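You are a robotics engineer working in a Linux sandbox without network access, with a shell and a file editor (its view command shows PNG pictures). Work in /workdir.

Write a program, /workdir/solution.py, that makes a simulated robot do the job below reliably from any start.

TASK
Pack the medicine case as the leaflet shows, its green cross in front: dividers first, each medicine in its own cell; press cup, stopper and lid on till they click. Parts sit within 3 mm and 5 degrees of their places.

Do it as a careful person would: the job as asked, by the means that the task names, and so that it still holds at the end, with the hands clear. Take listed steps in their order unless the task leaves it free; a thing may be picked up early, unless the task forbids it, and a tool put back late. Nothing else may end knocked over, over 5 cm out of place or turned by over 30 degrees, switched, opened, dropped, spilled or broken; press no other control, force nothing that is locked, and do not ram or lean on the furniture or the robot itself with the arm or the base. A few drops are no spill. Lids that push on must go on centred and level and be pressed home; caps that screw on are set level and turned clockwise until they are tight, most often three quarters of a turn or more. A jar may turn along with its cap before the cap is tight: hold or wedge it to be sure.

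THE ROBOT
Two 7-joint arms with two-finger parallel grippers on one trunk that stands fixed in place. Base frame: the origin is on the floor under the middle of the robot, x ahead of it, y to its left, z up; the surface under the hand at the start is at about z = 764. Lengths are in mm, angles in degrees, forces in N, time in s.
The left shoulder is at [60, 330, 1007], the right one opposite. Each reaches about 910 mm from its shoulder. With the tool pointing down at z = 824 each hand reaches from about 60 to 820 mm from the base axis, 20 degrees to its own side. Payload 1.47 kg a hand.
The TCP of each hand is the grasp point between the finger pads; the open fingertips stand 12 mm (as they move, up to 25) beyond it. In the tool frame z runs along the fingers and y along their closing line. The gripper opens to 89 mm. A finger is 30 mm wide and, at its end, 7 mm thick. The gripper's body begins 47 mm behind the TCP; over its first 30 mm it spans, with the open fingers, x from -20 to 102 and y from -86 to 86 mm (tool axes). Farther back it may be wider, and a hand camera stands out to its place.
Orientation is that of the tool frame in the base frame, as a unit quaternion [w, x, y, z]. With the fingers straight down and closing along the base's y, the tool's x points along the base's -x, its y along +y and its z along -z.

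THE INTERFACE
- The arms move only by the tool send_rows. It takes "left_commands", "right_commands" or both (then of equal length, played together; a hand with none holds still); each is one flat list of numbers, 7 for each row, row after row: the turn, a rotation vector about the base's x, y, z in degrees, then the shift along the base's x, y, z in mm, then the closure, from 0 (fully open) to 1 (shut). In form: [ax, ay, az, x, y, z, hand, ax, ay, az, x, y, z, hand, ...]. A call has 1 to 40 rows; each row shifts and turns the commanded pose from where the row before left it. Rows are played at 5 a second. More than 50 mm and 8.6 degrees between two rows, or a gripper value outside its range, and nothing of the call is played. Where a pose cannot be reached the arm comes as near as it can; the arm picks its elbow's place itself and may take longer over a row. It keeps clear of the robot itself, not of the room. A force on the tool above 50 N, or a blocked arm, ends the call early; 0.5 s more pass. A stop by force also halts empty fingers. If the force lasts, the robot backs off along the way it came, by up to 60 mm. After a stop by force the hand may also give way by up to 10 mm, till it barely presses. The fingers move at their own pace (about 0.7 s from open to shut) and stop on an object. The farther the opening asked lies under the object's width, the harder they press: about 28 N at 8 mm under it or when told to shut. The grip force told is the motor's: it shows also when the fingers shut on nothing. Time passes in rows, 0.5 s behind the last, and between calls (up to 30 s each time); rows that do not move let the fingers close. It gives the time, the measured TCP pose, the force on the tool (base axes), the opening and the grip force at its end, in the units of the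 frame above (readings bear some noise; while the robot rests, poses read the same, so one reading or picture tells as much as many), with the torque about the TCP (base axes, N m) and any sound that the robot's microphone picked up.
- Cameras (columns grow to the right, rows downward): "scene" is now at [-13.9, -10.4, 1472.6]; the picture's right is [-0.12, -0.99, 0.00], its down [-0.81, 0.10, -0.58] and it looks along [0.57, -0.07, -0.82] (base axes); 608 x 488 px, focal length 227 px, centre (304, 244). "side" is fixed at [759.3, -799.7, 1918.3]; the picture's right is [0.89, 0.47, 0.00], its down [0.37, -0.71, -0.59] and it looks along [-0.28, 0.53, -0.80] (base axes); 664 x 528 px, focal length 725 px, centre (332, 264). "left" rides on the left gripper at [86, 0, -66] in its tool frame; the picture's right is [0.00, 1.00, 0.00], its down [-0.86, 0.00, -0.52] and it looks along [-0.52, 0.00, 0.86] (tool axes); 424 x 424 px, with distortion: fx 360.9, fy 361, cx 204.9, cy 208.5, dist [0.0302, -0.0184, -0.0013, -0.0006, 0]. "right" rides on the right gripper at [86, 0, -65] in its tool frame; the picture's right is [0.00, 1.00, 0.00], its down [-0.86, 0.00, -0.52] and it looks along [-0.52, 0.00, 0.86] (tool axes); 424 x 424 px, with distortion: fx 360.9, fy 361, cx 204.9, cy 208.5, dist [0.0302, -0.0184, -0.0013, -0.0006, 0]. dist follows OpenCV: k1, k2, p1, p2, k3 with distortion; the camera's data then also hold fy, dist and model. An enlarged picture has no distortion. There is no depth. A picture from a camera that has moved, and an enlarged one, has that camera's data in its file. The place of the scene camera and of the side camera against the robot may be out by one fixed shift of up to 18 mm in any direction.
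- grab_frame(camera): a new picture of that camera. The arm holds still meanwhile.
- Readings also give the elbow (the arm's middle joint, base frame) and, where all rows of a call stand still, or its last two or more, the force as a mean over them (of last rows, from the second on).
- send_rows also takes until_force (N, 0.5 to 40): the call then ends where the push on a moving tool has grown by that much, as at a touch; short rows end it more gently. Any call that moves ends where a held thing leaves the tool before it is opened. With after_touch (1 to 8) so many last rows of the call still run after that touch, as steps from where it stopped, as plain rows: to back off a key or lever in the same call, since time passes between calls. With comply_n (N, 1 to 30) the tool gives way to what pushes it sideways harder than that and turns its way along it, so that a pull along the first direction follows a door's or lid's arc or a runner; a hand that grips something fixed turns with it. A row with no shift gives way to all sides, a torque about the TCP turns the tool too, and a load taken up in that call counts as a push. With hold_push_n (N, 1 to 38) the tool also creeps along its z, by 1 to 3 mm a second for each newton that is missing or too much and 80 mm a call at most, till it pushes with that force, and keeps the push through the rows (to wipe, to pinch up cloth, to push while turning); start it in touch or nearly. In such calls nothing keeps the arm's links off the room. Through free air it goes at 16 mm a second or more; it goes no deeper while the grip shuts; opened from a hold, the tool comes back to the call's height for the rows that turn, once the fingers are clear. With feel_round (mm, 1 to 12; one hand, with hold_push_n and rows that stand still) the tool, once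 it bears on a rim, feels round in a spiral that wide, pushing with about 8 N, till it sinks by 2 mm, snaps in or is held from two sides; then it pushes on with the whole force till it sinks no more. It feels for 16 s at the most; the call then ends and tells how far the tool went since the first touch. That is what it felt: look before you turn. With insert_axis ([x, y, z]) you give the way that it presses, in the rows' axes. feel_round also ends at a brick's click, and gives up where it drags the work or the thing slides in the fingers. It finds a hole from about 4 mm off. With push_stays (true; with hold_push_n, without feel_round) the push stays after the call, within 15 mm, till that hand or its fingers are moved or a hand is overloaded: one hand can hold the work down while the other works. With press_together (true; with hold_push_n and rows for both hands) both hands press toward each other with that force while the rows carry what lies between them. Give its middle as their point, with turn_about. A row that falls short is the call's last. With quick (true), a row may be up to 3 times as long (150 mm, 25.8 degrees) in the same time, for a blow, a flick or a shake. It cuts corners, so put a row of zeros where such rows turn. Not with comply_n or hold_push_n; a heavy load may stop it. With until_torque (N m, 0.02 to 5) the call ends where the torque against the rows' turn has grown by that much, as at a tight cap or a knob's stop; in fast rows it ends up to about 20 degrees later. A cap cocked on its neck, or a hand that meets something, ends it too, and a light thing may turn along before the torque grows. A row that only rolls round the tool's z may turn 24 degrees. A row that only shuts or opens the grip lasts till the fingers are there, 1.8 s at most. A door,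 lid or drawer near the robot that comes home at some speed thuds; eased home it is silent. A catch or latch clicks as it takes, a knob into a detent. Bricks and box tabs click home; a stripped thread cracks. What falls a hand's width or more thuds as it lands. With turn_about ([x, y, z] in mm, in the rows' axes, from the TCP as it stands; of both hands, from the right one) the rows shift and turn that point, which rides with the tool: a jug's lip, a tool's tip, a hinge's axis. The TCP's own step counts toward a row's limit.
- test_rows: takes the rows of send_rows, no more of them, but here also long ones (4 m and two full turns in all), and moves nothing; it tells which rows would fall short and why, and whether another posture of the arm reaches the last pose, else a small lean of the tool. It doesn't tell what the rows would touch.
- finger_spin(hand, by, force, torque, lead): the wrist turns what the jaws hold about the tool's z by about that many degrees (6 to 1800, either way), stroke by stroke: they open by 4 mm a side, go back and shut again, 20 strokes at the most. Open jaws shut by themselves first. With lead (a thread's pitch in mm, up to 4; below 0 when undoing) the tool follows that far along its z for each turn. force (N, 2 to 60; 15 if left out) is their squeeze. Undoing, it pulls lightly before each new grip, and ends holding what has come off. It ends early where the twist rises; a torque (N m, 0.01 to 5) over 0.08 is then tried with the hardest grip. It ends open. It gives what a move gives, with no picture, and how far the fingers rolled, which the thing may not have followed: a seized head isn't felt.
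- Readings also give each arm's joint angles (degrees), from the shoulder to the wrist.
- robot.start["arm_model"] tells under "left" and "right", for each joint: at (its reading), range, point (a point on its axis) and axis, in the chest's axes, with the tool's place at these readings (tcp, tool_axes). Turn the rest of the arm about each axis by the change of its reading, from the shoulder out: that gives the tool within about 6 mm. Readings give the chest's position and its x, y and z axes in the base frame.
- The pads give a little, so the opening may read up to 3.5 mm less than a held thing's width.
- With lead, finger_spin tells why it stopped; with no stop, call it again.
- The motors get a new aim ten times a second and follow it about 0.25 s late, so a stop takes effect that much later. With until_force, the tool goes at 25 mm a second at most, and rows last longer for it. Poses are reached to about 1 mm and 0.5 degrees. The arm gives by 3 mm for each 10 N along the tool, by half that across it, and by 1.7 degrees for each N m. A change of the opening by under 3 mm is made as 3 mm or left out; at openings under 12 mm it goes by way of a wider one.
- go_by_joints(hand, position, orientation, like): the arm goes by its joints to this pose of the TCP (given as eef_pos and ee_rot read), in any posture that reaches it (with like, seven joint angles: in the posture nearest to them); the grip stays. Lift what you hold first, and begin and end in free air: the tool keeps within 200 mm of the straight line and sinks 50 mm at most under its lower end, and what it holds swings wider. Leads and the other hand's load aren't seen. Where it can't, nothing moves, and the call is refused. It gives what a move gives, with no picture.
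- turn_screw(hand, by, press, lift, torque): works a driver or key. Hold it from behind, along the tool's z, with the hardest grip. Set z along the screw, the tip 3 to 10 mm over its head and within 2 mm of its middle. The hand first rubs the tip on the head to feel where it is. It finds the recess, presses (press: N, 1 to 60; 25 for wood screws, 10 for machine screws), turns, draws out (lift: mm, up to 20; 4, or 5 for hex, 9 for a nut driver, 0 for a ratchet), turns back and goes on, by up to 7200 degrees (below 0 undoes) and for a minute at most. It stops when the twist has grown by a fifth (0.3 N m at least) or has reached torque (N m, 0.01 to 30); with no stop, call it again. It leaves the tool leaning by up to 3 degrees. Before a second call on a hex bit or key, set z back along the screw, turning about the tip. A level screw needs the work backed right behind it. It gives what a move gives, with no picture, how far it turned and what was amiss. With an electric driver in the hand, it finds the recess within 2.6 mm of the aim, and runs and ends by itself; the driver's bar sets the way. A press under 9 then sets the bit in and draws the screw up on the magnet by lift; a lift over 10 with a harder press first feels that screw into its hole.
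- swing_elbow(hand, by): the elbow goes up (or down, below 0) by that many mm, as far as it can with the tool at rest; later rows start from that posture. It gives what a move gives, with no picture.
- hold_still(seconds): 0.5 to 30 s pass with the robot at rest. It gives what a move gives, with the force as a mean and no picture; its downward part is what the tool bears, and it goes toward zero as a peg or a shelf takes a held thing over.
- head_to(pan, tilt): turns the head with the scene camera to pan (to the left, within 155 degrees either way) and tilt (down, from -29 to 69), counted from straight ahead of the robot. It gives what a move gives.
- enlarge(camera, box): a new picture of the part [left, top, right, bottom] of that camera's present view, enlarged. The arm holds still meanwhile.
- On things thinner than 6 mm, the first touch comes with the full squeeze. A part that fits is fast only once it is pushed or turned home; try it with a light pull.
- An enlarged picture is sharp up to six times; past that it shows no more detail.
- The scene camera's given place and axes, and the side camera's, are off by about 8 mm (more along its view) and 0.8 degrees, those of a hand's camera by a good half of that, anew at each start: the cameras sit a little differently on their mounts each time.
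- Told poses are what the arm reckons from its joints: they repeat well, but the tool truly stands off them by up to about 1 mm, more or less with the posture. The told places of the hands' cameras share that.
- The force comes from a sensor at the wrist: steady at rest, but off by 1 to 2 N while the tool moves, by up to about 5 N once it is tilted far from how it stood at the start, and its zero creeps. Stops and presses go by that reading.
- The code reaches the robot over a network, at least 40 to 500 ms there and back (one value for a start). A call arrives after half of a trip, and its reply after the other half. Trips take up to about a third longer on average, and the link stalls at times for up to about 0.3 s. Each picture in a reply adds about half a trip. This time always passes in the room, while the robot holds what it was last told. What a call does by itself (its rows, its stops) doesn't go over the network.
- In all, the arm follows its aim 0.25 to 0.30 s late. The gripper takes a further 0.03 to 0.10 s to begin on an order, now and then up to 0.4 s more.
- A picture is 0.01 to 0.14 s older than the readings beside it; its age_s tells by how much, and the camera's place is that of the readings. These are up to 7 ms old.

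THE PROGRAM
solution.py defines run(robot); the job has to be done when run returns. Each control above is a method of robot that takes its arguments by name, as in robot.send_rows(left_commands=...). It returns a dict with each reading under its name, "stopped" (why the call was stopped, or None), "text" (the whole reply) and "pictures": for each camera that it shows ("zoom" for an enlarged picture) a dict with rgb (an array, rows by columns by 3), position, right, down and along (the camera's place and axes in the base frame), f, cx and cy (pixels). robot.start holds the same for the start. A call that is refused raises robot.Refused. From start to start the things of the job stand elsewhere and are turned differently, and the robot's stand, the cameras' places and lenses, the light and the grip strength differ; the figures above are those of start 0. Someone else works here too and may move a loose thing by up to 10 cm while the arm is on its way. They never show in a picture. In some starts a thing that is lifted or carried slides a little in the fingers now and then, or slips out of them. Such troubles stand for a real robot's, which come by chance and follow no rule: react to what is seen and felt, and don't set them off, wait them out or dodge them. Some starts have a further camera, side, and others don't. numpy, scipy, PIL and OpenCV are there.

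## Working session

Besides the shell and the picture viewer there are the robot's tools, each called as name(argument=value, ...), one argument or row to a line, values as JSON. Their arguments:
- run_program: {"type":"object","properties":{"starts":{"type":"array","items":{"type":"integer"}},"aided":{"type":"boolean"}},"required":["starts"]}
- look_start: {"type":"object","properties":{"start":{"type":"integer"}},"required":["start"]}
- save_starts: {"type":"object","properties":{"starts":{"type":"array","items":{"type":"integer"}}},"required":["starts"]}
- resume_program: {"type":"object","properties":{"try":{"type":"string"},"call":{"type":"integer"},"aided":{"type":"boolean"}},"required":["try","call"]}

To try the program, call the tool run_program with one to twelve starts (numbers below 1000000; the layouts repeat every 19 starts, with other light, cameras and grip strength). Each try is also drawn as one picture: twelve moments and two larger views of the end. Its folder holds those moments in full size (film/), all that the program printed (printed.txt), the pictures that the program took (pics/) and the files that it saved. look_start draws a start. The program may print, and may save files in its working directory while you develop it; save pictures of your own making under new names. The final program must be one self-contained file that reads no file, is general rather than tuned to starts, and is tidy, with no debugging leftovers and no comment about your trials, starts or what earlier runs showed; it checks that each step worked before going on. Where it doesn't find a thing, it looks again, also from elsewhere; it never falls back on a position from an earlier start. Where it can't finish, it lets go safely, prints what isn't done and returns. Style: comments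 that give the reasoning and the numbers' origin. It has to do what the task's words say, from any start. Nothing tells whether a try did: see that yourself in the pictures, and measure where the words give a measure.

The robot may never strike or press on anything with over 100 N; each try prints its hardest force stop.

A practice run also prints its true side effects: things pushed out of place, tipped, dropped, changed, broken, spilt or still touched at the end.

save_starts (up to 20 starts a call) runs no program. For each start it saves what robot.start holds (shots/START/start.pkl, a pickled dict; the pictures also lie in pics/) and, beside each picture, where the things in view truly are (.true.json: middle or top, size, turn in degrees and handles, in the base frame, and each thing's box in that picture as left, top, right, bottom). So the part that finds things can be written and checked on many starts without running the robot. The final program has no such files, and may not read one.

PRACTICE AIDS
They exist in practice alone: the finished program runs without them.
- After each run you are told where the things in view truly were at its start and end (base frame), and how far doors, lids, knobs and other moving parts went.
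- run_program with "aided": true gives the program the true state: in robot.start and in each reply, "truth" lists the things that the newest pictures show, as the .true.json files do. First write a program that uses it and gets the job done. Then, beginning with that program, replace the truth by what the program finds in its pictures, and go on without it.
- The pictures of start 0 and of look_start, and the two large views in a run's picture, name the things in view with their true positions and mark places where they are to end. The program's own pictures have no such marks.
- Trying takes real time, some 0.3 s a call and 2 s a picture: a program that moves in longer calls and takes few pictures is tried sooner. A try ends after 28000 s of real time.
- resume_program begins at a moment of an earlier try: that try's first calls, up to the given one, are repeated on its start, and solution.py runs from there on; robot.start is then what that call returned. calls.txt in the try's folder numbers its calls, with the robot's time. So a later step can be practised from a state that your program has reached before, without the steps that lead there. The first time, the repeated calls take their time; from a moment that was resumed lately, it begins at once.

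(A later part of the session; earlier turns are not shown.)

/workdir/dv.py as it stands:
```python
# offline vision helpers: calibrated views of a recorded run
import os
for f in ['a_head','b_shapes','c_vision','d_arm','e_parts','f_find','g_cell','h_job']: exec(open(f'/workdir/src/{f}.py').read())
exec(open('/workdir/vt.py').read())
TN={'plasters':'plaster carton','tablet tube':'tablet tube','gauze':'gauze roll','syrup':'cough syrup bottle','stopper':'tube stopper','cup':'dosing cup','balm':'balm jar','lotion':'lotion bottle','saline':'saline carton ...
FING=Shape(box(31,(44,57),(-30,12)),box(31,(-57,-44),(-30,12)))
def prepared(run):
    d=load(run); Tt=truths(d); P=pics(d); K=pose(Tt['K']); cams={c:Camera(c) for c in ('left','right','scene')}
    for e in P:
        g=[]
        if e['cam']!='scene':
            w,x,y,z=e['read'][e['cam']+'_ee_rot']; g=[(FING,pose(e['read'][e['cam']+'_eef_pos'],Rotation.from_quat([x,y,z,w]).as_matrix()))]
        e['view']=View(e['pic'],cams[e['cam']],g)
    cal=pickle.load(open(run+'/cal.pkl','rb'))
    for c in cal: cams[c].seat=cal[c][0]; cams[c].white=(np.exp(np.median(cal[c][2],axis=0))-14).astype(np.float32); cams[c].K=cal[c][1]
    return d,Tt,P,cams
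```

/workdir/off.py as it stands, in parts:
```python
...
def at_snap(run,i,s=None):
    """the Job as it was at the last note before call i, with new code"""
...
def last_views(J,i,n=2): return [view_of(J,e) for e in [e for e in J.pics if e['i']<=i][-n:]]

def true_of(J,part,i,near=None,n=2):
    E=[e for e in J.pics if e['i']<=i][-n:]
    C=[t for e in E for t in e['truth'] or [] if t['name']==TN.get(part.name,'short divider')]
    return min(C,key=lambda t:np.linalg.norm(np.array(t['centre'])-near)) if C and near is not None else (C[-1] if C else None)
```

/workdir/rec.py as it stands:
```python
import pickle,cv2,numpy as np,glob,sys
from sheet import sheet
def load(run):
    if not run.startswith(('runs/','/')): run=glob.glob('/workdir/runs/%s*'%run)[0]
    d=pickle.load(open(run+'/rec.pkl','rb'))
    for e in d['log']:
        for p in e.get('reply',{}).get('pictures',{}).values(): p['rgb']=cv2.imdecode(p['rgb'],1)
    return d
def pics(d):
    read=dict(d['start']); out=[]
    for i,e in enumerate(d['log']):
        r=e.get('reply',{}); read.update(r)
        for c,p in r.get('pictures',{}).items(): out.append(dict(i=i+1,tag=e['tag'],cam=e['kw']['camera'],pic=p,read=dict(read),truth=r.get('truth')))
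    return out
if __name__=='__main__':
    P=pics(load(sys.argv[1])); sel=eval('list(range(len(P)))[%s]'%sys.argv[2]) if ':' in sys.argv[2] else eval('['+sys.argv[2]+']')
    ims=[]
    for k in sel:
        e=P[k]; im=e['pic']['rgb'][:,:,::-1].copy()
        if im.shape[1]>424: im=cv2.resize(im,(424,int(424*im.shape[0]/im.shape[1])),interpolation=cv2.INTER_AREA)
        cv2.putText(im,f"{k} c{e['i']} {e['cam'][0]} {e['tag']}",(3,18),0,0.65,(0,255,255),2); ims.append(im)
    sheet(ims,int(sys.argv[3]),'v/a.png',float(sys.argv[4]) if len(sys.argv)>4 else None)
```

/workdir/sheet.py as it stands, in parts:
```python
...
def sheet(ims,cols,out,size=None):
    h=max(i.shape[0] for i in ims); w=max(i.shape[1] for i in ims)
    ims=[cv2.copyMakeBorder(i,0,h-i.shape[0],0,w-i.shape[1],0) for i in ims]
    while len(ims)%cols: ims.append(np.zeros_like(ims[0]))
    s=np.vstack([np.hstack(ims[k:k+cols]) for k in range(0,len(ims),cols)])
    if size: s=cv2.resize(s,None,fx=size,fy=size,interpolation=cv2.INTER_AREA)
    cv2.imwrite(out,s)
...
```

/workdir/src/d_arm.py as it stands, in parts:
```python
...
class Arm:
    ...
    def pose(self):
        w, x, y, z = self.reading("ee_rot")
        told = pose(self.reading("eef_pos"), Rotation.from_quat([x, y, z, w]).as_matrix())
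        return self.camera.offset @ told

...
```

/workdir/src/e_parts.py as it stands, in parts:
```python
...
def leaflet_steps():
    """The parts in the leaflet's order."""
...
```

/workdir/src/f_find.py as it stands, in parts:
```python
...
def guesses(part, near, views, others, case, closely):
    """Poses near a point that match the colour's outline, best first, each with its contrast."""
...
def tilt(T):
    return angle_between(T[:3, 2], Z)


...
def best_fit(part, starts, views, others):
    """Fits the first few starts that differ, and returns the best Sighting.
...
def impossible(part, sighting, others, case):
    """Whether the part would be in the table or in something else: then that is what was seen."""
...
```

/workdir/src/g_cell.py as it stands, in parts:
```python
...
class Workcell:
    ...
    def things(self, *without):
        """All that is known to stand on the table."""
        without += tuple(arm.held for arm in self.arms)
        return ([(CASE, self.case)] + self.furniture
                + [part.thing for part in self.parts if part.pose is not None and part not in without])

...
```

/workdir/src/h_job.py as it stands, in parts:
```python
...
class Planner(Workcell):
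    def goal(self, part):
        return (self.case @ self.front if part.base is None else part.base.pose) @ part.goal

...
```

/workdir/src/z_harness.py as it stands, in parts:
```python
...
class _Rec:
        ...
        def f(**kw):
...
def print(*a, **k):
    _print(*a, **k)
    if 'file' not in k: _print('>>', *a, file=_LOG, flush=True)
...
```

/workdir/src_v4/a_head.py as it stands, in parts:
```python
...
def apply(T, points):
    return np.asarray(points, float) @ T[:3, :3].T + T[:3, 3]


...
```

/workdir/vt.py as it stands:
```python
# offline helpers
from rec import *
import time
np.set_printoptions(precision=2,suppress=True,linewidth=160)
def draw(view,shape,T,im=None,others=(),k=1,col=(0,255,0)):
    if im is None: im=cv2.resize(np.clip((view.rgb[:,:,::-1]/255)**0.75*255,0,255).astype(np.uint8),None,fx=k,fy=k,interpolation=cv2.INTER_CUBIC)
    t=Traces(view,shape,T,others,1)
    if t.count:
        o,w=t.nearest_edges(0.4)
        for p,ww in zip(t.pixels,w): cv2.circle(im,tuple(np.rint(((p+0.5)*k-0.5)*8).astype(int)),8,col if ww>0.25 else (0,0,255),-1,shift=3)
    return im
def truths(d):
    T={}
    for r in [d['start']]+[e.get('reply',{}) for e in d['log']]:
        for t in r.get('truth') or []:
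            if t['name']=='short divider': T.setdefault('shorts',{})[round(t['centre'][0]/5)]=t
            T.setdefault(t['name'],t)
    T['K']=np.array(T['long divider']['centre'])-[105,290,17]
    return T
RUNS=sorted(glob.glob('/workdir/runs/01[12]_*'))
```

```bash
cd /workdir; cat off.py; cat t57.py; ls runs | tail -30; df -h /workdir | tail -1
```

```text
# offline: a Job without a robot
exec(open('/workdir/dv.py').read())
import json
class NoRobot:
    Refused=KeyError
def blank(k):
    r=NoRobot(); r.start=pickle.load(open(f'/workdir/shots/{k}/start.pkl','rb')); J=Job(r); J.front=np.eye(4)
    T={}; shorts={}
    for f in glob.glob(f'/workdir/shots/{k}/**/*.true.json',recursive=True):
        j=json.load(open(f)); j=j['things'] if isinstance(j,dict) and 'things' in j else j
        for t in j:
            T[t['name']]=t
    K=np.array(T['long divider']['centre'])-[105,290,17]; J.case=pose(K); J.T=T
    J.furniture=[(LEAFLET,pose(K+[360,0,-8]))]
    for p in J.parts:
        if 'short' in p.name: p.pose=pose(K+[-60+45*(int(p.name[-1])-1),210,0])
        elif p.name=='lid': p.pose=pose(K+[155,0,0])
        elif TN[p.name] in T:
            t=T[TN[p.name]]; R=turn(Z,t['yaw']+90)
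            if t.get('tilt',0)>60: R=turn(Z,t['yaw'])@turn(Y,90)
            p.pose=pose(np.array(t['centre'])-R@p.shape.middle,R)
        if p.pose is not None: p.last_seen=apply(p.pose,p.shape.middle)
    for a in J.arms:
        a.aim=J.parked(a); J.link.readings[a.name+'_joint angles']=a.posture(a.aim)
    return J
def fill(J,name):
    for p in J.parts:
        if p.name==name: return p
        p.pose=J.goal(p); p.packed=True
def show(J,p,pl):
    if pl is None: return 'NONE'
    kind='hand over' if pl.goal is None else 'direct' if np.allclose(pl.goal,J.goal(p)) else 'stand' if tilt(pl.goal)<5 else 'lay'
    return '%s %s cost %.1f w%.0f z%.0f lean %.0f'%(kind,pl.arm.name,pl.cost,pl.hold.width,pl.hold.point[2],angle_between(pl.take.tool[:3,2],-Z))
def at_snap(run,i,s=None):
    """the Job as it was at the last note before call i, with new code"""
    d=load(run) if isinstance(run,str) else run; r=NoRobot(); r.start=d['start']; J=Job(r); s=s or [s for s in d['snaps'] if s['i']<=i][-1]
    J.case,J.front=s['case'],s['front']; J.furniture=[(LEAFLET if k==0 else Shape(*map(Solid,pts)),T) for k,(pts,T) in enumerate(s['furniture']) if k==0 or isinstance(pts,list)]
    P={p.name:p for p in J.parts}
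    for n in ('stopper','cup'):
        if s['parts'][n][1]: P[n].base.join(P[n])
    for n,v in s['parts'].items(): P[n].pose,P[n].packed,P[n].clicked,P[n].last_seen,P[n].ruled_out=v
    for n,v in s.get('more',{}).items(): P[n].sure,P[n].hunches,P[n].tried,P[n].fell,P[n].borne=v
    if 'more' not in s:
        K=[q for q in d['snaps'] if q['tag'].startswith('stock')][0]['case']
        J.furniture+=[(rack(14.5,140),K@pose([105,290,0]))]+[(rack(22.5,80),K@pose([x,210,0])) for x in (-60,-15,30)]
    for a,v in zip(J.arms,s['arms']):
        a.camera.seat,a.camera.offset,a.camera.white,a.aim,a.asked,h,hold,a.in_hand=v; a.held=P.get(h); a.hold=hold and Hold(*hold)
    for e in d['log'][:i]: J.link.readings.update(e.get('reply',{}))
    J.P=P; J.d=d; J.pics=[e for e in pics(d) if e['cam']!='scene']; return J
def view_of(J,e):
    g=[]
    for a in J.arms:
        n=a.name; w,x,y,z=e['read'][n+'_ee_rot']; g.append((gripper(round(e['read'][n+'_gripper_width']))[n!=e['cam']],a.camera.offset@pose(e['read'][n+'_eef_pos'],Rotation.from_quat([x,y,z,w]).as_matrix())))
    return View(e['pic'],J.arms[e['cam']=='right'].camera,g)
def last_views(J,i,n=2): return [view_of(J,e) for e in [e for e in J.pics if e['i']<=i][-n:]]

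def true_of(J,part,i,near=None,n=2):
    E=[e for e in J.pics if e['i']<=i][-n:]
    C=[t for e in E for t in e['truth'] or [] if t['name']==TN.get(part.name,'short divider')]
    return min(C,key=lambda t:np.linalg.norm(np.array(t['centre'])-near)) if C and near is not None else (C[-1] if C else None)
# scores of all measures/inspects in logs against the truth
exec(open('off.py').read())
import re
np.set_printoptions(precision=1,suppress=True,linewidth=200)
rows=[]
for run in sorted(sum([glob.glob('runs/%s*'%a) for a in sys.argv[1:]],[])):
    d=load(run); P=[e for e in pics(d) if e['cam']!='scene']; parts={p.name:p for p in leaflet_steps()}
    for l in open(run+'/log.txt'):
        m=re.match(r'c(\d+) t\d+ (measure|inspect|hover|held) (.*?) at \[(.*?)\] tilt (\S+) e(\S+) c(\S+) s(\S+)',l)
        if not m: continue
        i=int(m[1]); name=m[3]; pos=np.array(m[4].split(),float); tl=float(m[5]); p=parts[name]
        E=[e for e in P if e['i']<=i][-2:]; C=[t for e in E for t in e['truth'] or [] if t['name']==TN.get(name,'short divider')]
        if not C: continue
        t=min(C,key=lambda t:np.linalg.norm(np.array(t['centre'])-pos))
        if tl<3: err=np.linalg.norm(np.array(t['centre'])[:2]-pos[:2])
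        else: err=abs(np.linalg.norm(np.array(t['centre'])-pos)-p.shape.middle[2])
        rows.append((run[-6:],i,m[2],name,float(m[6]),float(m[7]),err,tl,t['tilt']))
    del d,P
pickle.dump(rows,open('t57.pkl','wb'))
017_start67
017_start69
017_start71
017_start73
017_start74
017_start76
018_start77
018_start79
018_start81
018_start82
018_start83
018_start85
018_start86
018_start88
018_start90
018_start92
018_start93
018_start95
019_start102
019_start107
019_start111
019_start78
019_start80
019_start84
019_start87
019_start89
019_start91
019_start94
019_start96
019_start98
/dev/vda        252G  7.2G   74G   9% /
```

```bash
cd /workdir; cat > t60.py <<'E'
# hover offsets in tool axes, and their truth
exec(open('off.py').read())
import re
np.set_printoptions(precision=1,suppress=True,linewidth=200)
rows=[]
for run in sorted(sum([glob.glob('runs/%s*'%a) for a in sys.argv[1:]],[])):
    d=load(run); parts={p.name:p for p in leaflet_steps()}
    S={(s['i'],s['tag']):s for s in d['snaps']}
    L=open(run+'/log.txt').read().split('\n')
    for n,l in enumerate(L):
        m=re.match(r'c(\d+) t\d+ hover (.*?) at \[(.*?)\] tilt (\S+) e(\S+) c(\S+) s(\S+)',l)
        if not m: continue
        s=S[int(m[1]),'hover '+m[2]]; pos=np.array(m[3].split(),float); T=s['parts'][m[2]][0]
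        aim=min((a[3] for a in s['arms']),key=lambda A:np.linalg.norm(A[:3,3]-pos))
        off=aim[:3,:3].T@(pos-T[:3,3])
        rows.append((run[-6:],int(m[1]),m[2],off,float(m[5]),float(m[6]),float(m[4]),L[n+1][:110]))
    del d
O=np.array([r[3] for r in rows]); print(len(O),'sd',O.std(0),'pcts',np.percentile(np.abs(O),[50,90,97],axis=0))
for r in rows:
    if np.linalg.norm(r[3])>2: print(*r)
E
OMP_NUM_THREADS=1 python3 t60.py 018 019
```

```text
439 sd [0.7 0.4 0.8] pcts [[0.4 0.2 0.3]
 [1.3 0.6 1.4]
 [1.7 0.8 2. ]]
tart79 203 plasters [-0.8 -0.2  1.9] 0.65 0.81 0.0 c206 t373 closed plasters False 30.8 11.1 [ 0.5  0.  -0.3 -0.   0.1  0.1]
tart82 498 saline [-1.5 -0.7  2.3] 0.74 0.83 16.6 c501 t905 closed saline False 30.7 10.3 [ 0.   0.1  0.3  0.2 -0.3  0.1]
tart83 197 plasters [-1.   0.3  1.9] 0.78 0.8 0.0 c200 t342 closed plasters False 30.3 10.6 [ 0.2 -0.2 -0.1 -0.1 -0.1  0.1]
tart85 212 plasters [-1.4  0.5  1.7] 0.71 0.82 0.0 c215 t486 closed plasters False 30.8 8.5 [ 0.4  0.5 -0.1 -0.1  0.1  0.1]
tart85 544 saline [-1.1  0.1  1.9] 0.78 0.83 0.0 c547 t1113 closed saline False 30.8 9.2 [ 0.3  0.2 -0.2 -0.2 -0.1 -0.2]
tart86 81 long divider [ 2.9 -0.7 -0.6] 0.85 0.37 0.0 >> long divider: the long divider is not where it was
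tart88 195 plasters [-2.2  0.   1.9] 0.74 0.58 0.0 c198 t332 closed plasters False 30.4 8.3 [ 0.5  1.  -0.2 -0.  -0.   0.2]
tart88 487 saline [-1.1 -0.   2.2] 0.74 0.82 0.0 c490 t768 closed saline False 30.4 8.9 [-0.1  0.3  0.4  0.   0.   0. ]
tart93 261 plasters [-1.1  0.6  1.6] 0.77 0.82 13.9 c264 t515 closed plasters False 30.5 12.7 [-0.3 -0.5  0.3  0.1 -0.  -0.1]
art102 195 plasters [-1.3  0.2  1.7] 0.77 0.81 0.0 c198 t383 closed plasters False 30.8 12.0 [ 0.6  0.   0.3 -0.1 -0.2 -0.1]
art107 682 syrup [ 1.6  0.3 -1.7] 0.65 0.82 0.0 c685 t1074 closed syrup False 29.6 16.5 [0.4 0.4 0.9 0.1 0.1 0. ]
art111 203 plasters [-1.2 -0.1  1.8] 0.7 0.6 0.0 c206 t409 closed plasters False 30.4 8.6 [-0.2 -0.   0.1 -0.1 -0.1  0.1]
art111 310 gauze [ 1.8  0.2 -1.3] 0.59 0.71 49.3 c313 t617 closed gauze False 35.2 8.2 [-0.1  0.6  0.2 -0.1 -0.1 -0.1]
tart78 222 plasters [-1.5  0.5  1.6] 0.74 0.65 0.0 c225 t407 closed plasters False 41.7 8.1 [-0.1  0.3 -0.4  0.1 -0.1 -0.1]
tart78 451 cup [ 0.8 -3.4 -0. ] 0.21 0.0 0.0 >> cup: the cup is not where it was
tart78 609 saline [-1.1  0.3  1.7] 0.73 0.86 0.6 c612 t1008 closed saline False 30.9 9.8 [-0.2  0.1 -0.  -0.1 -0.2  0.1]
tart80 259 plasters [-1.3 -0.4  2.2] 0.69 0.73 0.0 c262 t540 closed plasters False 30.4 8.2 [ 0.  -0.7  0.4 -0.2  0.1 -0. ]
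tart84 219 plasters [-1.1  0.1  2. ] 0.71 0.82 0.0 c222 t458 closed plasters False 30.4 13.4 [ 0.5  0.2  0.1  0.1  0.2 -0.2]
tart87 199 plasters [-1.7 -0.2  2.1] 0.63 0.78 0.0 c202 t360 closed plasters False 30.7 13.0 [ 0.1 -0.3  0.3 -0.  -0.  -0.1]
tart87 537 saline [-1.8  0.2  1.9] 0.65 0.85 0.0 c540 t931 closed saline False 30.4 12.9 [-0.  -0.1  0.1 -0.1 -0.2 -0.2]
tart89 595 saline [-1.7  0.4  1.7] 0.74 0.8 0.0 c598 t1044 closed saline False 30.4 9.4 [-0.2 -0.1  0.3 -0.  -0.  -0.1]
tart94 723 saline [-1.3  0.5  1.8] 0.71 0.85 0.0 c726 t1420 closed saline False 30.4 10.7 [-0.1 -0.  -0.1 -0.1 -0.1 -0. ]
tart96 194 plasters [-1.9  0.1  2.4] 0.7 0.83 0.0 >> plasters: the plasters is not where it was
tart96 202 plasters [-1.5 -2.7  0.1] 0.75 0.73 0.0 >> plasters: the plasters is not where it was
tart96 208 plasters [-1.5 -0.1  1.8] 0.8 0.82 0.0 c211 t455 closed plasters False 30.5 13.1 [-0.2  0.2  0.1  0.2  0.2 -0.2]
tart96 596 saline [-1.9 -0.   2.4] 0.81 0.58 89.7 >> saline: the saline is not where it was
tart96 606 saline [-2.  -0.3  2.8] 0.83 0.58 89.7 >> saline: the saline is not where it was
tart96 616 saline [-2.  -0.2  2.5] 0.81 0.58 89.6 >> saline: the saline is not where it was
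tart96 626 saline [-2.1 -0.4  2.3] 0.78 0.55 89.6 >> saline: the saline is not where it was
tart96 636 saline [-1.8  0.   2.6] 0.82 0.58 89.7 >> saline: the saline is not where it was
tart96 646 saline [-1.7 -0.   2.6] 0.8 0.58 89.6 >> saline: the saline is not where it was
tart96 656 saline [-1.7 -0.2  2.6] 0.8 0.58 89.6 >> saline: the saline is not where it was
tart96 666 saline [-1.4 -0.4  2.6] 0.79 0.58 89.5 c669 t1377 closed saline False 41.7 12.9 [-0.2 -0.2  0.5 -0.  -0.   0.2]
tart96 695 saline [-0.7  0.5  1.8] 0.66 0.85 0.0 c698 t1437 closed saline False 30.5 13.2 [ 0.4 -0.1 -0.  -0.2  0.2  0.1]
tart98 598 saline [-1.5 -0.1  1.4] 0.75 0.84 0.0 c601 t999 closed saline False 30.8 9.7 [-0.2  0.1  0.1  0.   0.  -0. ]
tart98 662 saline [-1.4 -0.7  1.8] 0.75 0.83 0.0 c665 t1116 closed saline False 30.8 8.5 [ 0.4 -0.7  0.1  0.1  0.1 -0.1]
```

```bash
cd /workdir; grep -n "" runs/019_start91/log.txt | sed -n '/CHAOS gauze/,$p' | cut -c1-170 | head -70; cat t54.py; cat dv.py
```

```text
111:c347 t682 CHAOS gauze 0.6 [ 14.2 -48.9 155.1]
112:>> gauze: dropped on purpose
113:c386 t785 stock gauze at [ 940.9 -126.7  786. ] tilt 96.8 e0.40 c0.55 s0.5
114:c408 t826 measure gauze at [ 895.9 -101.4  778.7] tilt 95.2 e0.36 c0.64 s1.5 False
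115:c424 t867 stock gauze at [ 896.2 -101.   776.9] tilt 95.8 e0.47 c0.71 s1.0
116:c438 t898 measure gauze at [ 896.4 -101.6  778.8] tilt 90.4 e0.32 c0.64 s1.7 False
117:c453 t935 stock gauze at [932.9 -67.5 882.9] tilt 126.9 e0.40 c0.56 s1.4
118:c474 t977 measure gauze at [950.4 -56.  784.7] tilt 106.6 e0.82 c0.10 s0.0 False
119:c504 t1053 stock gauze at [ 895.4 -163.3  773.2] tilt 83.3 e0.45 c0.66 s0.8
120:c514 t1083 measure gauze at [ 896.  -163.5  776.3] tilt 88.3 e0.32 c0.65 s1.5 False
121:c529 t1120 stock gauze at [ 895.9 -101.4  777.5] tilt 95.6 e0.43 c0.70 s1.0
122:c545 t1158 measure gauze at [ 897.9 -102.5  773.6] tilt 89.6 e0.34 c0.58 s1.1 False
123:c550 t1169 stock gauze at [ 896.5 -101.3  778.1] tilt 97.6 e0.45 c0.70 s0.7
124:c561 t1191 measure gauze at [ 897.7 -101.8  778.5] tilt 94.8 e0.30 c0.63 s1.4 False
125:c572 t1218 stock gauze at [ 896.1 -101.5  777.4] tilt 96.6 e0.46 c0.72 s1.2
126:c584 t1245 measure gauze at [ 895.7 -101.4  779.8] tilt 96.6 e0.34 c0.61 s1.6 False
127:c600 t1286 stock gauze at [ 896.3 -101.3  776.4] tilt 96.0 e0.43 c0.69 s0.9
128:c621 t1328 measure gauze at [ 897.1 -101.8  775.8] tilt 92.1 e0.30 c0.67 s1.2 False
129:c642 t1382 stock gauze at [ 894.4 -102.1  780.2] tilt 96.9 e0.48 c0.69 s0.8
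130:c654 t1408 measure gauze at [ 895.7 -100.6  778.9] tilt 91.4 e0.37 c0.60 s1.8 False
131:c675 t1458 stock gauze at [894.8 -86.5 781.9] tilt 32.9 e0.40 c0.55 s1.3
132:c686 t1482 measure gauze at [901.1 -30.  774.5] tilt 90.0 e0.38 c0.57 s0.8 False
133:c691 t1493 stock gauze at [ 895.7 -101.4  780. ] tilt 98.5 e0.43 c0.71 s0.7
134:c703 t1513 measure gauze at [ 894.7 -163.8  772.2] tilt 88.4 e0.34 c0.66 s1.1 False
135:c719 t1550 stock gauze at [ 896.5 -101.2  776.7] tilt 96.4 e0.50 c0.70 s0.9
136:c740 t1593 measure gauze at [ 895.7 -101.3  779.5] tilt 96.9 e0.35 c0.63 s1.5 False
137:>> gauze: the gauze could not be measured
138:c765 t1659 stock gauze at [417.1 156.5 798.7] tilt 121.0 e0.50 c0.66 s0.8
139:c774 t1679 measure gauze at [427.5 183.7 772.7] tilt 0.0 e0.26 c0.14 s4.0 False
140:c794 t1725 stock gauze at [899.6 -86.5 770.5] tilt 43.5 e0.63 c0.62 s0.6
141:c808 t1752 measure gauze at [ 897.  -116.3  774.7] tilt 89.9 e0.29 c0.59 s1.0 False
142:c831 t1806 stock gauze at [882.6 -85.2 801.3] tilt 117.6 e0.42 c0.68 s1.3
143:c843 t1834 measure gauze at [899.7 -63.1 774.6] tilt 89.3 e0.29 c0.60 s1.1 False
144:c859 t1867 stock gauze at [ 896.  -101.5  777.7] tilt 96.4 e0.48 c0.71 s1.0
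145:c880 t1912 measure gauze at [ 895.5 -101.4  779.4] tilt 95.8 e0.36 c0.63 s1.5 False
146:c890 t1935 stock gauze at [ 896.1 -101.7  777.3] tilt 94.4 e0.47 c0.73 s1.3
147:c901 t1964 measure gauze at [ 895.9 -164.2  777.1] tilt 90.1 e0.31 c0.64 s1.4 False
148:c932 t2042 stock gauze at [ 772.4 -453.7  791.2] tilt 95.2 e0.52 c0.42 s0.7
149:c943 t2066 measure gauze at [ 827.7 -457.5  777. ] tilt 92.4 e0.43 c0.12 s4.0 False
150:>> gauze: the gauze could not be measured
151:c951 t2078 stock gauze at [887.  -89.7 805.7] tilt 110.0 e0.47 c0.69 s0.9
152:c970 t2114 measure gauze at [ 893.3 -161.7  777.5] tilt 90.0 e0.39 c0.66 s1.7 False
153:c988 t2155 stock gauze at [ 897.  -125.6  773.1] tilt 55.1 e0.39 c0.67 s1.5
154:c1006 t2192 measure gauze at [897.8 -85.1 776.5] tilt 91.2 e0.30 c0.64 s1.3 False
155:c1024 t2233 stock gauze at [896.  -86.  778.8] tilt 31.8 e0.40 c0.56 s1.4
156:c1042 t2264 measure gauze at [900.  -30.6 778.3] tilt 89.4 e0.38 c0.60 s0.7 False
157:c1055 t2292 stock gauze at [ 896.2 -101.5  777.4] tilt 95.9 e0.43 c0.71 s1.1
158:c1069 t2325 measure gauze at [ 895.7 -101.3  779.5] tilt 96.1 e0.31 c0.62 s1.5 False
159:c1085 t2359 stock gauze at [ 894.8 -163.5  771.2] tilt 84.0 e0.43 c0.70 s1.1
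160:c1101 t2393 measure gauze at [ 895. -164.  774.] tilt 89.5 e0.33 c0.60 s1.2 False
161:c1117 t2426 stock gauze at [ 895.4 -133.3  774.3] tilt 89.7 e0.36 c0.68 s0.8
162:c1141 t2472 measure gauze at [ 895.4 -133.5  774.1] tilt 89.3 e0.32 c0.63 s1.2 False
163:>> gauze: the gauze could not be measured
164:c1159 t2511 stock gauze at [ 896.9 -119.7  773.5] tilt 52.3 e0.40 c0.64 s1.5
165:c1174 t2541 measure gauze at [ 895.9 -146.1  772.2] tilt 87.2 e0.34 c0.62 s1.1 False
166:c1192 t2581 stock gauze at [ 895.9 -101.1  778.4] tilt 97.6 e0.46 c0.71 s1.2
167:c1202 t2609 measure gauze at [ 897.  -101.4  778.3] tilt 95.2 e0.31 c0.62 s1.4 False
168:c1223 t2656 stock gauze at [ 878.4 -115.2  807.8] tilt 123.9 e0.37 c0.67 s1.5
169:c1232 t2689 measure gauze at [897.2 -83.9 779.1] tilt 93.6 e0.31 c0.57 s0.9 False
170:c1255 t2746 stock gauze at [495.9 -78.  847.3] tilt 87.1 e0.43 c0.58 s0.6
171:c1268 t2774 measure gauze at [505.6 -91.9 839.7] tilt 0.0 e0.16 c0.11 s4.0 False
172:c1293 t2824 stock gauze at [ 871.5 -147.7  787.4] tilt 74.5 e0.46 c0.56 s0.6
173:c1311 t2856 measure gauze at [ 896.1 -101.   778. ] tilt 90.5 e0.37 c0.66 s1.7 False
174:c1326 t2888 stock gauze at [ 893.9 -129.5  778.6] tilt 88.6 e0.37 c0.72 s1.7
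175:c1349 t2935 measure gauze at [897.7 -84.2 774.9] tilt 91.0 e0.36 c0.63 s1.3 False
176:>> gauze: the gauze could not be measured
177:c1365 t2971 stock gauze at [ 895.9 -129.4  774.4] tilt 91.0 e0.39 c0.67 s0.8
178:c1389 t3016 measure gauze at [896.1 -82.6 781. ] tilt 96.9 e0.34 c0.64 s1.5 False
179:c1404 t3052 stock gauze at [ 896.5 -100.9  776.6] tilt 97.0 e0.46 c0.70 s1.0
180:c1416 t3087 measure gauze at [ 898.1 -101.9  777.1] tilt 90.4 e0.33 c0.65 s1.2 False
exec(open('off.py').read())
np.set_printoptions(precision=1,suppress=True,linewidth=200)
ims=[]
for run,tag,k in eval(sys.argv[1]):
    d=load(run); s=[s for s in d['snaps'] if s['tag']=='measure '+tag][k]
    J=at_snap(d,s['i'],s); p=J.P[tag]; V=last_views(J,s['i'],2); near=apply(p.pose,p.shape.middle); t=true_of(J,p,s['i'],near); O=J.things(p)
    print(run,t['centre'],t['tilt'],t['yaw'])
    G=guesses(p,near,V,O,J.case,True); S=[]
    for sc,T in [(0,p.pose)]+G[:14]:
        f=judge(p,fit(p.shape,T,V,free(3,3,9,9*(tilt(T)>10)),O)[0],V,O); S.append(f); print('  %.2f tilt %.0f'%(sc,tilt(T)),apply(f.pose,p.shape.middle),'%.0f %.0f'%(tilt(f.pose),heading(f.pose[:3,2])),'e%.2f c%.2f'%f[1:3])
    T=max(S,key=merit).pose
    for v in V:
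        im=draw(v,p.shape,T,others=O,k=3); c=(v.project(apply(T,p.shape.middle))*3).astype(int); h=int(min(3.6*p.shape.radius*v.pixels_per_mm(T[:3,3])+20,v.size[0]-1)); c=np.clip(c,h,3*v.size-h)
        ims.append(cv2.resize(im[c[1]-h:c[1]+h,c[0]-h:c[0]+h],(330,330),interpolation=cv2.INTER_AREA))
sheet(ims,4,'v/a.png')
# offline vision helpers: calibrated views of a recorded run
import os
for f in ['a_head','b_shapes','c_vision','d_arm','e_parts','f_find','g_cell','h_job']: exec(open(f'/workdir/src/{f}.py').read())
exec(open('/workdir/vt.py').read())
TN={'plasters':'plaster carton','tablet tube':'tablet tube','gauze':'gauze roll','syrup':'cough syrup bottle','stopper':'tube stopper','cup':'dosing cup','balm':'balm jar','lotion':'lotion bottle','saline':'saline carton','eye drops':'eye drop bottle','lid':'case lid','long divider':'long divider'}
FING=Shape(box(31,(44,57),(-30,12)),box(31,(-57,-44),(-30,12)))
def prepared(run):
    d=load(run); Tt=truths(d); P=pics(d); K=pose(Tt['K']); cams={c:Camera(c) for c in ('left','right','scene')}
    for e in P:
        g=[]
        if e['cam']!='scene':
            w,x,y,z=e['read'][e['cam']+'_ee_rot']; g=[(FING,pose(e['read'][e['cam']+'_eef_pos'],Rotation.from_quat([x,y,z,w]).as_matrix()))]
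        e['view']=View(e['pic'],cams[e['cam']],g)
    cal=pickle.load(open(run+'/cal.pkl','rb'))
    for c in cal: cams[c].seat=cal[c][0]; cams[c].white=(np.exp(np.median(cal[c][2],axis=0))-14).astype(np.float32); cams[c].K=cal[c][1]
    return d,Tt,P,cams
```

```bash
cd /workdir; cat vt.py; cat > t61.py <<'E'
exec(open('off.py').read())
np.set_printoptions(precision=1,suppress=True,linewidth=200)
run='runs/019_start91'; d=load(run)
J=at_snap(d,386); E=[e for e in J.pics if 347<e['i']<=438]
print(J.case[:3,3],[(e['i'],e['cam']) for e in E])
ims=[cv2.resize(np.asarray(e['pic']['rgb']),(400,400)) for e in E[:4]+E[-4:]]
sheet(ims,4,'v/a.png')
print(true_of(J,J.P['gauze'],351))
E
OMP_NUM_THREADS=1 python3 t61.py
```

```text
# offline helpers
from rec import *
import time
np.set_printoptions(precision=2,suppress=True,linewidth=160)
def draw(view,shape,T,im=None,others=(),k=1,col=(0,255,0)):
    if im is None: im=cv2.resize(np.clip((view.rgb[:,:,::-1]/255)**0.75*255,0,255).astype(np.uint8),None,fx=k,fy=k,interpolation=cv2.INTER_CUBIC)
    t=Traces(view,shape,T,others,1)
    if t.count:
        o,w=t.nearest_edges(0.4)
        for p,ww in zip(t.pixels,w): cv2.circle(im,tuple(np.rint(((p+0.5)*k-0.5)*8).astype(int)),8,col if ww>0.25 else (0,0,255),-1,shift=3)
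    return im
def truths(d):
    T={}
    for r in [d['start']]+[e.get('reply',{}) for e in d['log']]:
        for t in r.get('truth') or []:
            if t['name']=='short divider': T.setdefault('shorts',{})[round(t['centre'][0]/5)]=t
            T.setdefault(t['name'],t)
    T['K']=np.array(T['long divider']['centre'])-[105,290,17]
    return T
RUNS=sorted(glob.glob('/workdir/runs/01[12]_*'))
[628.4  59.2 771.1] [(354, 'left'), (356, 'left'), (358, 'left'), (364, 'right'), (369, 'left'), (374, 'right'), (376, 'right'), (381, 'left'), (386, 'right'), (390, 'right'), (398, 'right'), (405, 'right'), (408, 'right'), (411, 'right'), (413, 'right'), (415, 'right'), (417, 'right'), (419, 'right'), (424, 'left'), (430, 'right'), (433, 'right'), (435, 'right'), (438, 'right')]
{'name': 'gauze roll', 'centre': [620.0, -159.0, 803.0], 'size': [36.0, 36.0, 62.0], 'yaw': 104.0, 'tilt': 0, 'foot_top_z': [772.0, 834.0]}
```

View /workdir/v/a.png

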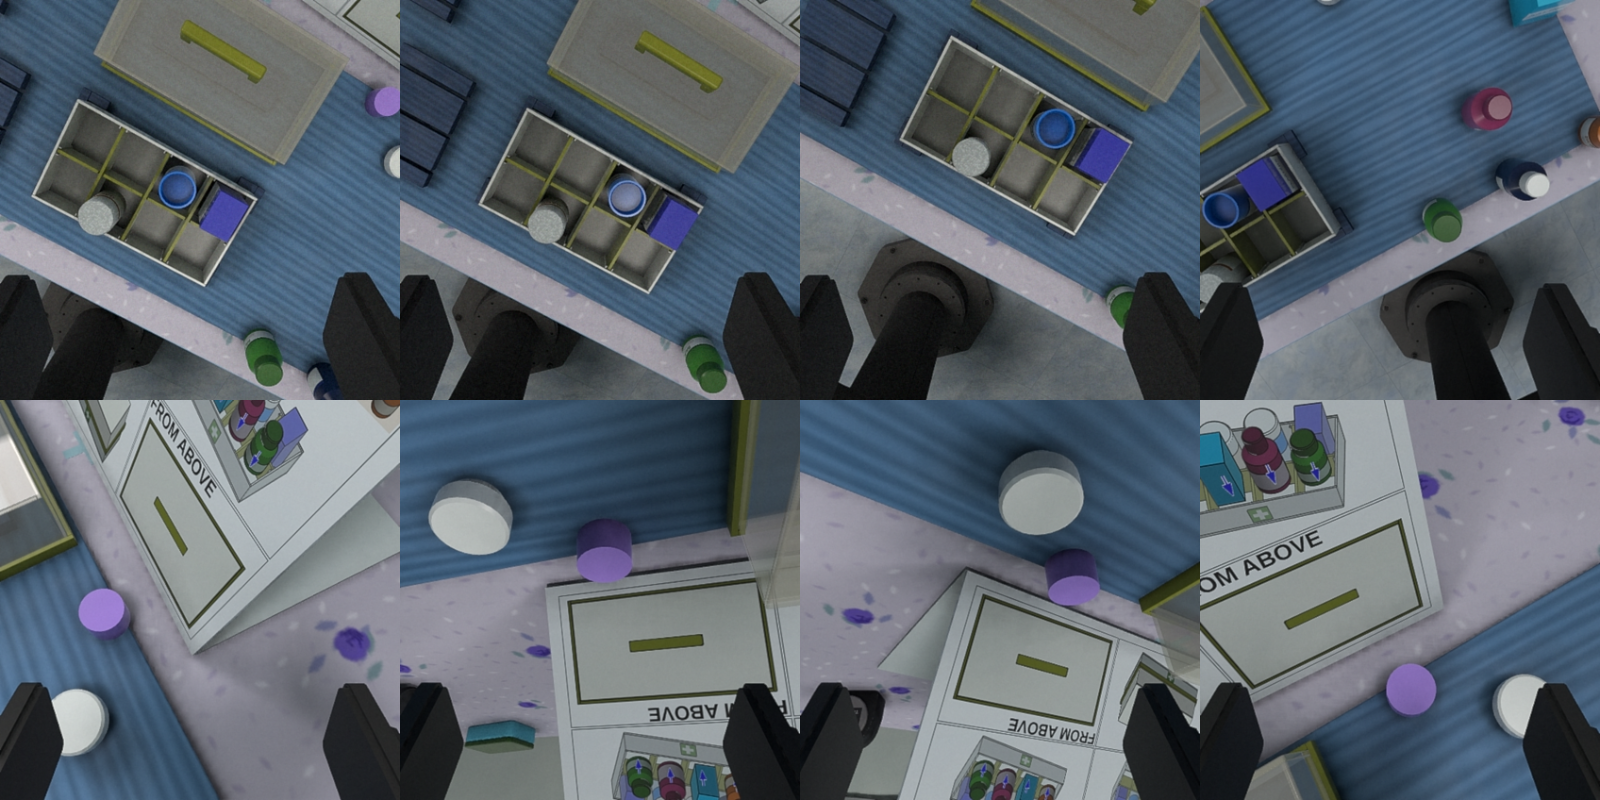

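```bash
cd /workdir; cat > t62.py <<'E'
exec(open('off.py').read())
np.set_printoptions(precision=1,suppress=True,linewidth=200)
run='runs/019_start91'; d=load(run)
s=[s for s in d['snaps'] if s['i']<=347][-1]
J=at_snap(d,354,s); p=J.P['gauze']
for a in J.arms: a.held=None
p.pose=None; p.fell=True; O=J.things(p)
for i,n in ((354,1),(356,2),(358,3)):
    V=last_views(J,i,n); t0=time.time()
    for q in J.parts:
        if q.kind in ('round','carton') and not q.clicks and not q.packed:
            T=J.goal(q); f=best_fit(p,[T],V,O); near=apply(T,Z*45)
            g=guesses(p,near,V,O,J.case,False)[0]; h=best_fit(p,[g[1]],V,O)
            print(i,q.name,f.pose[:3,3],'%.0f e%.2f c%.2f s%.1f'%(tilt(f.pose),*f[1:]),impossible(p,f,O,J.case),'| %.2f'%g[0],apply(h.pose,p.shape.middle),'%.0f e%.2f c%.2f s%.1f'%(tilt(h.pose),*h[1:]),impossible(p,h,O,J.case))
    print(time.time()-t0)
E
OMP_NUM_THREADS=1 python3 t62.py; grep -h "inspect gauze\|measure gauze" runs/018*/log.txt | cut -c1-120 | head -50
```

```text
354 gauze [662.9  78.7 778. ] 0 e0.29 c0.53 s1.0 False | 0.65 [667.1  84.5 811.4] 17 e0.32 c0.52 s0.9 False
354 syrup [654.7 132.3 780.1] 13 e0.34 c0.52 s0.9 False | 0.48 [667.2 141.3 801.1] 5 e0.39 c0.43 s0.7 False
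354 balm [609.3  -9.3 777.2] 17 e0.35 c0.52 s0.8 False | 0.61 [603.9 -28.9 789. ] 91 e0.21 c0.57 s0.5 False
354 lotion [616.5  38.6 775.1] 24 e0.30 c0.50 s0.8 False | 0.64 [616.8  38.8 808.7] 4 e0.24 c0.56 s0.8 False
354 saline [596.   89.7 782.2] 0 e0.60 c0.48 s1.0 False | 0.64 [595.1  90.  811.1] 0 e0.63 c0.47 s1.0 False
354 eye drops [604.7 127.  776.9] 15 e0.33 c0.42 s0.8 False | 0.48 [600.6 140.9 782.5] 112 e0.40 c0.59 s0.6 False
1.6632704734802246
356 gauze [651.6  80.8 777.8] 17 e0.30 c0.56 s1.8 False | 0.60 [667.5  78.3 804.2] 0 e0.30 c0.44 s1.7 False
356 syrup [651.4 131.2 773.7] 16 e0.32 c0.59 s1.7 False | 0.49 [662.7 146.  804.2] 104 e0.26 c0.47 s1.7 False
356 balm [609.3  -9.9 773.1] 19 e0.32 c0.60 s1.5 False | 0.63 [603.5 -30.8 791.4] 88 e0.16 c0.59 s1.1 False
356 lotion [604.7  39.4 775. ] 7 e0.26 c0.52 s1.7 False | 0.65 [618.6  39.9 791.5] 100 e0.37 c0.65 s1.2 False
356 saline [594.5  90.3 779.2] 0 e0.59 c0.54 s1.9 False | 0.65 [594.5  90.3 810.2] 0 e0.60 c0.53 s1.9 False
356 eye drops [603.4 130.2 776. ] 12 e0.29 c0.50 s1.7 False | 0.53 [603.1 135.  789.2] 97 e0.44 c0.63 s1.4 False
2.8100342750549316
358 gauze [651.5  79.5 776.9] 17 e0.28 c0.65 s2.7 False | 0.56 [666.7  88.5 778.1] 94 e0.28 c0.47 s2.3 True
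358 syrup [651.4 131.4 773.9] 17 e0.32 c0.60 s2.5 False | 0.48 [662.1 145.3 805. ] 100 e0.28 c0.49 s2.6 False
358 balm [610.8  -8.1 771.8] 23 e0.32 c0.60 s2.3 False | 0.63 [607.4 -29.4 798.9] 85 e0.35 c0.61 s1.8 False
358 lotion [613.7  38.4 781.3] 24 e0.33 c0.53 s2.7 False | 0.66 [616.5  39.1 785. ] 99 e0.30 c0.61 s1.9 True
358 saline [594.4  90.3 779.1] 0 e0.56 c0.57 s2.8 False | 0.64 [594.6  90.3 811.4] 0 e0.55 c0.55 s2.9 False
358 eye drops [604.7 129.6 775. ] 16 e0.29 c0.48 s2.5 False | 0.52 [603.3 144.1 792.8] 99 e0.31 c0.56 s2.4 False
3.4086098670959473
c253 t416 measure gauze at [ 376.  -308.5  772.1] tilt 0.0 e0.60 c0.74 s2.0 True
c277 t451 inspect gauze at [508.  -63.9 776.6] tilt 0.0 e0.52 c0.70 s1.6
c507 t788 inspect gauze at [508.1 -63.5 775.9] tilt 0.0 e0.62 c0.71 s2.4
c263 t460 measure gauze at [ 479.4 -193.1  773.6] tilt 0.0 e0.38 c0.79 s2.0 False
c268 t469 measure gauze at [ 479.3 -193.2  773.9] tilt 0.0 e0.38 c0.79 s2.0 False
c273 t477 measure gauze at [ 479.5 -193.4  773.7] tilt 0.0 e0.39 c0.79 s2.0 False
c278 t485 measure gauze at [ 479.4 -193.3  773.5] tilt 0.0 e0.41 c0.79 s2.0 False
c283 t494 measure gauze at [ 479.4 -193.2  773.7] tilt 0.0 e0.40 c0.79 s2.0 False
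c288 t502 measure gauze at [ 479.5 -193.2  773.8] tilt 0.0 e0.39 c0.79 s2.0 False
c293 t510 measure gauze at [ 479.4 -193.   773.8] tilt 0.0 e0.39 c0.79 s2.0 False
c298 t518 measure gauze at [ 479.5 -193.1  773.9] tilt 0.0 e0.39 c0.79 s2.0 False
c303 t527 measure gauze at [ 480.6 -189.4  774.1] tilt 4.5 e0.42 c0.79 s2.0 False
c308 t536 measure gauze at [ 479.4 -193.2  773.6] tilt 0.0 e0.39 c0.79 s2.0 False
c313 t545 measure gauze at [ 479.3 -193.2  773.6] tilt 0.0 e0.39 c0.79 s2.0 False
c318 t554 measure gauze at [ 479.4 -193.2  773.7] tilt 0.0 e0.40 c0.80 s2.0 False
c323 t563 measure gauze at [ 479.5 -193.3  774. ] tilt 0.0 e0.39 c0.79 s2.0 False
c328 t572 measure gauze at [ 479.6 -193.4  773.8] tilt 0.0 e0.40 c0.79 s2.0 False
c333 t581 measure gauze at [ 479.6 -193.3  773.8] tilt 0.0 e0.41 c0.78 s2.0 False
c338 t590 measure gauze at [ 479.5 -193.1  773.9] tilt 0.0 e0.40 c0.79 s2.0 False
c343 t599 measure gauze at [ 479.5 -193.1  773.8] tilt 0.0 e0.40 c0.79 s2.0 False
c348 t608 measure gauze at [ 479.6 -193.1  774. ] tilt 0.0 e0.39 c0.79 s2.0 False
c353 t618 measure gauze at [ 479.4 -193.5  773.8] tilt 0.0 e0.40 c0.79 s2.0 False
c358 t627 measure gauze at [ 479.4 -193.3  773.7] tilt 0.0 e0.39 c0.79 s2.0 False
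c363 t636 measure gauze at [ 479.5 -193.3  773.8] tilt 0.0 e0.41 c0.79 s2.0 False
c368 t645 measure gauze at [ 479.5 -193.2  773.8] tilt 0.0 e0.39 c0.79 s2.0 False
c373 t654 measure gauze at [ 479.5 -193.4  773.7] tilt 0.0 e0.41 c0.79 s2.0 False
c378 t663 measure gauze at [ 479.4 -193.2  773.7] tilt 0.0 e0.38 c0.78 s2.0 False
c383 t672 measure gauze at [ 479.4 -193.3  773.7] tilt 0.0 e0.41 c0.79 s2.0 False
c388 t681 measure gauze at [ 479.4 -193.3  773.8] tilt 0.0 e0.39 c0.79 s2.0 False
c393 t690 measure gauze at [ 479.3 -193.2  773.9] tilt 0.0 e0.39 c0.79 s2.0 False
c398 t699 measure gauze at [ 479.5 -193.3  773.8] tilt 0.0 e0.40 c0.79 s2.0 False
c403 t709 measure gauze at [ 479.4 -193.3  773.8] tilt 0.0 e0.41 c0.79 s2.0 False
c408 t718 measure gauze at [ 479.4 -193.4  773.7] tilt 0.0 e0.42 c0.79 s2.0 False
c413 t727 measure gauze at [ 479.5 -193.2  773.8] tilt 0.0 e0.41 c0.79 s2.0 False
c418 t736 measure gauze at [ 479.4 -193.1  773.6] tilt 0.0 e0.39 c0.80 s2.0 False
c423 t744 measure gauze at [ 479.5 -193.2  773.6] tilt 0.0 e0.39 c0.80 s2.0 False
c428 t753 measure gauze at [ 479.5 -193.4  773.8] tilt 0.0 e0.41 c0.79 s2.0 False
c433 t762 measure gauze at [ 479.3 -193.2  773.7] tilt 0.0 e0.39 c0.79 s2.0 False
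c438 t771 measure gauze at [ 479.5 -193.3  773.6] tilt 0.0 e0.42 c0.79 s2.0 False
c443 t781 measure gauze at [ 479.6 -193.2  773.8] tilt 0.0 e0.40 c0.80 s2.0 False
c448 t790 measure gauze at [ 479.6 -193.3  773.9] tilt 0.0 e0.38 c0.79 s2.0 False
c453 t799 measure gauze at [ 479.5 -193.2  773.8] tilt 0.0 e0.40 c0.79 s2.0 False
c458 t808 measure gauze at [ 479.3 -193.2  773.9] tilt 0.0 e0.38 c0.79 s2.0 False
c463 t818 measure gauze at [ 479.5 -193.2  774. ] tilt 0.0 e0.38 c0.78 s2.0 False
c468 t826 measure gauze at [ 479.5 -193.3  773.8] tilt 0.0 e0.40 c0.79 s2.0 False
c473 t835 measure gauze at [ 479.5 -193.2  773.8] tilt 0.0 e0.39 c0.79 s2.0 False
c478 t844 measure gauze at [ 479.4 -193.5  773.8] tilt 0.0 e0.41 c0.80 s2.0 False
c483 t852 measure gauze at [ 479.2 -193.1  773.9] tilt 0.0 e0.40 c0.78 s2.0 False
c488 t862 measure gauze at [ 479.3 -193.3  773.8] tilt 0.0 e0.40 c0.80 s2.0 False
c493 t871 measure gauze at [ 479.5 -193.3  773.9] tilt 0.0 e0.39 c0.79 s2.0 False
```

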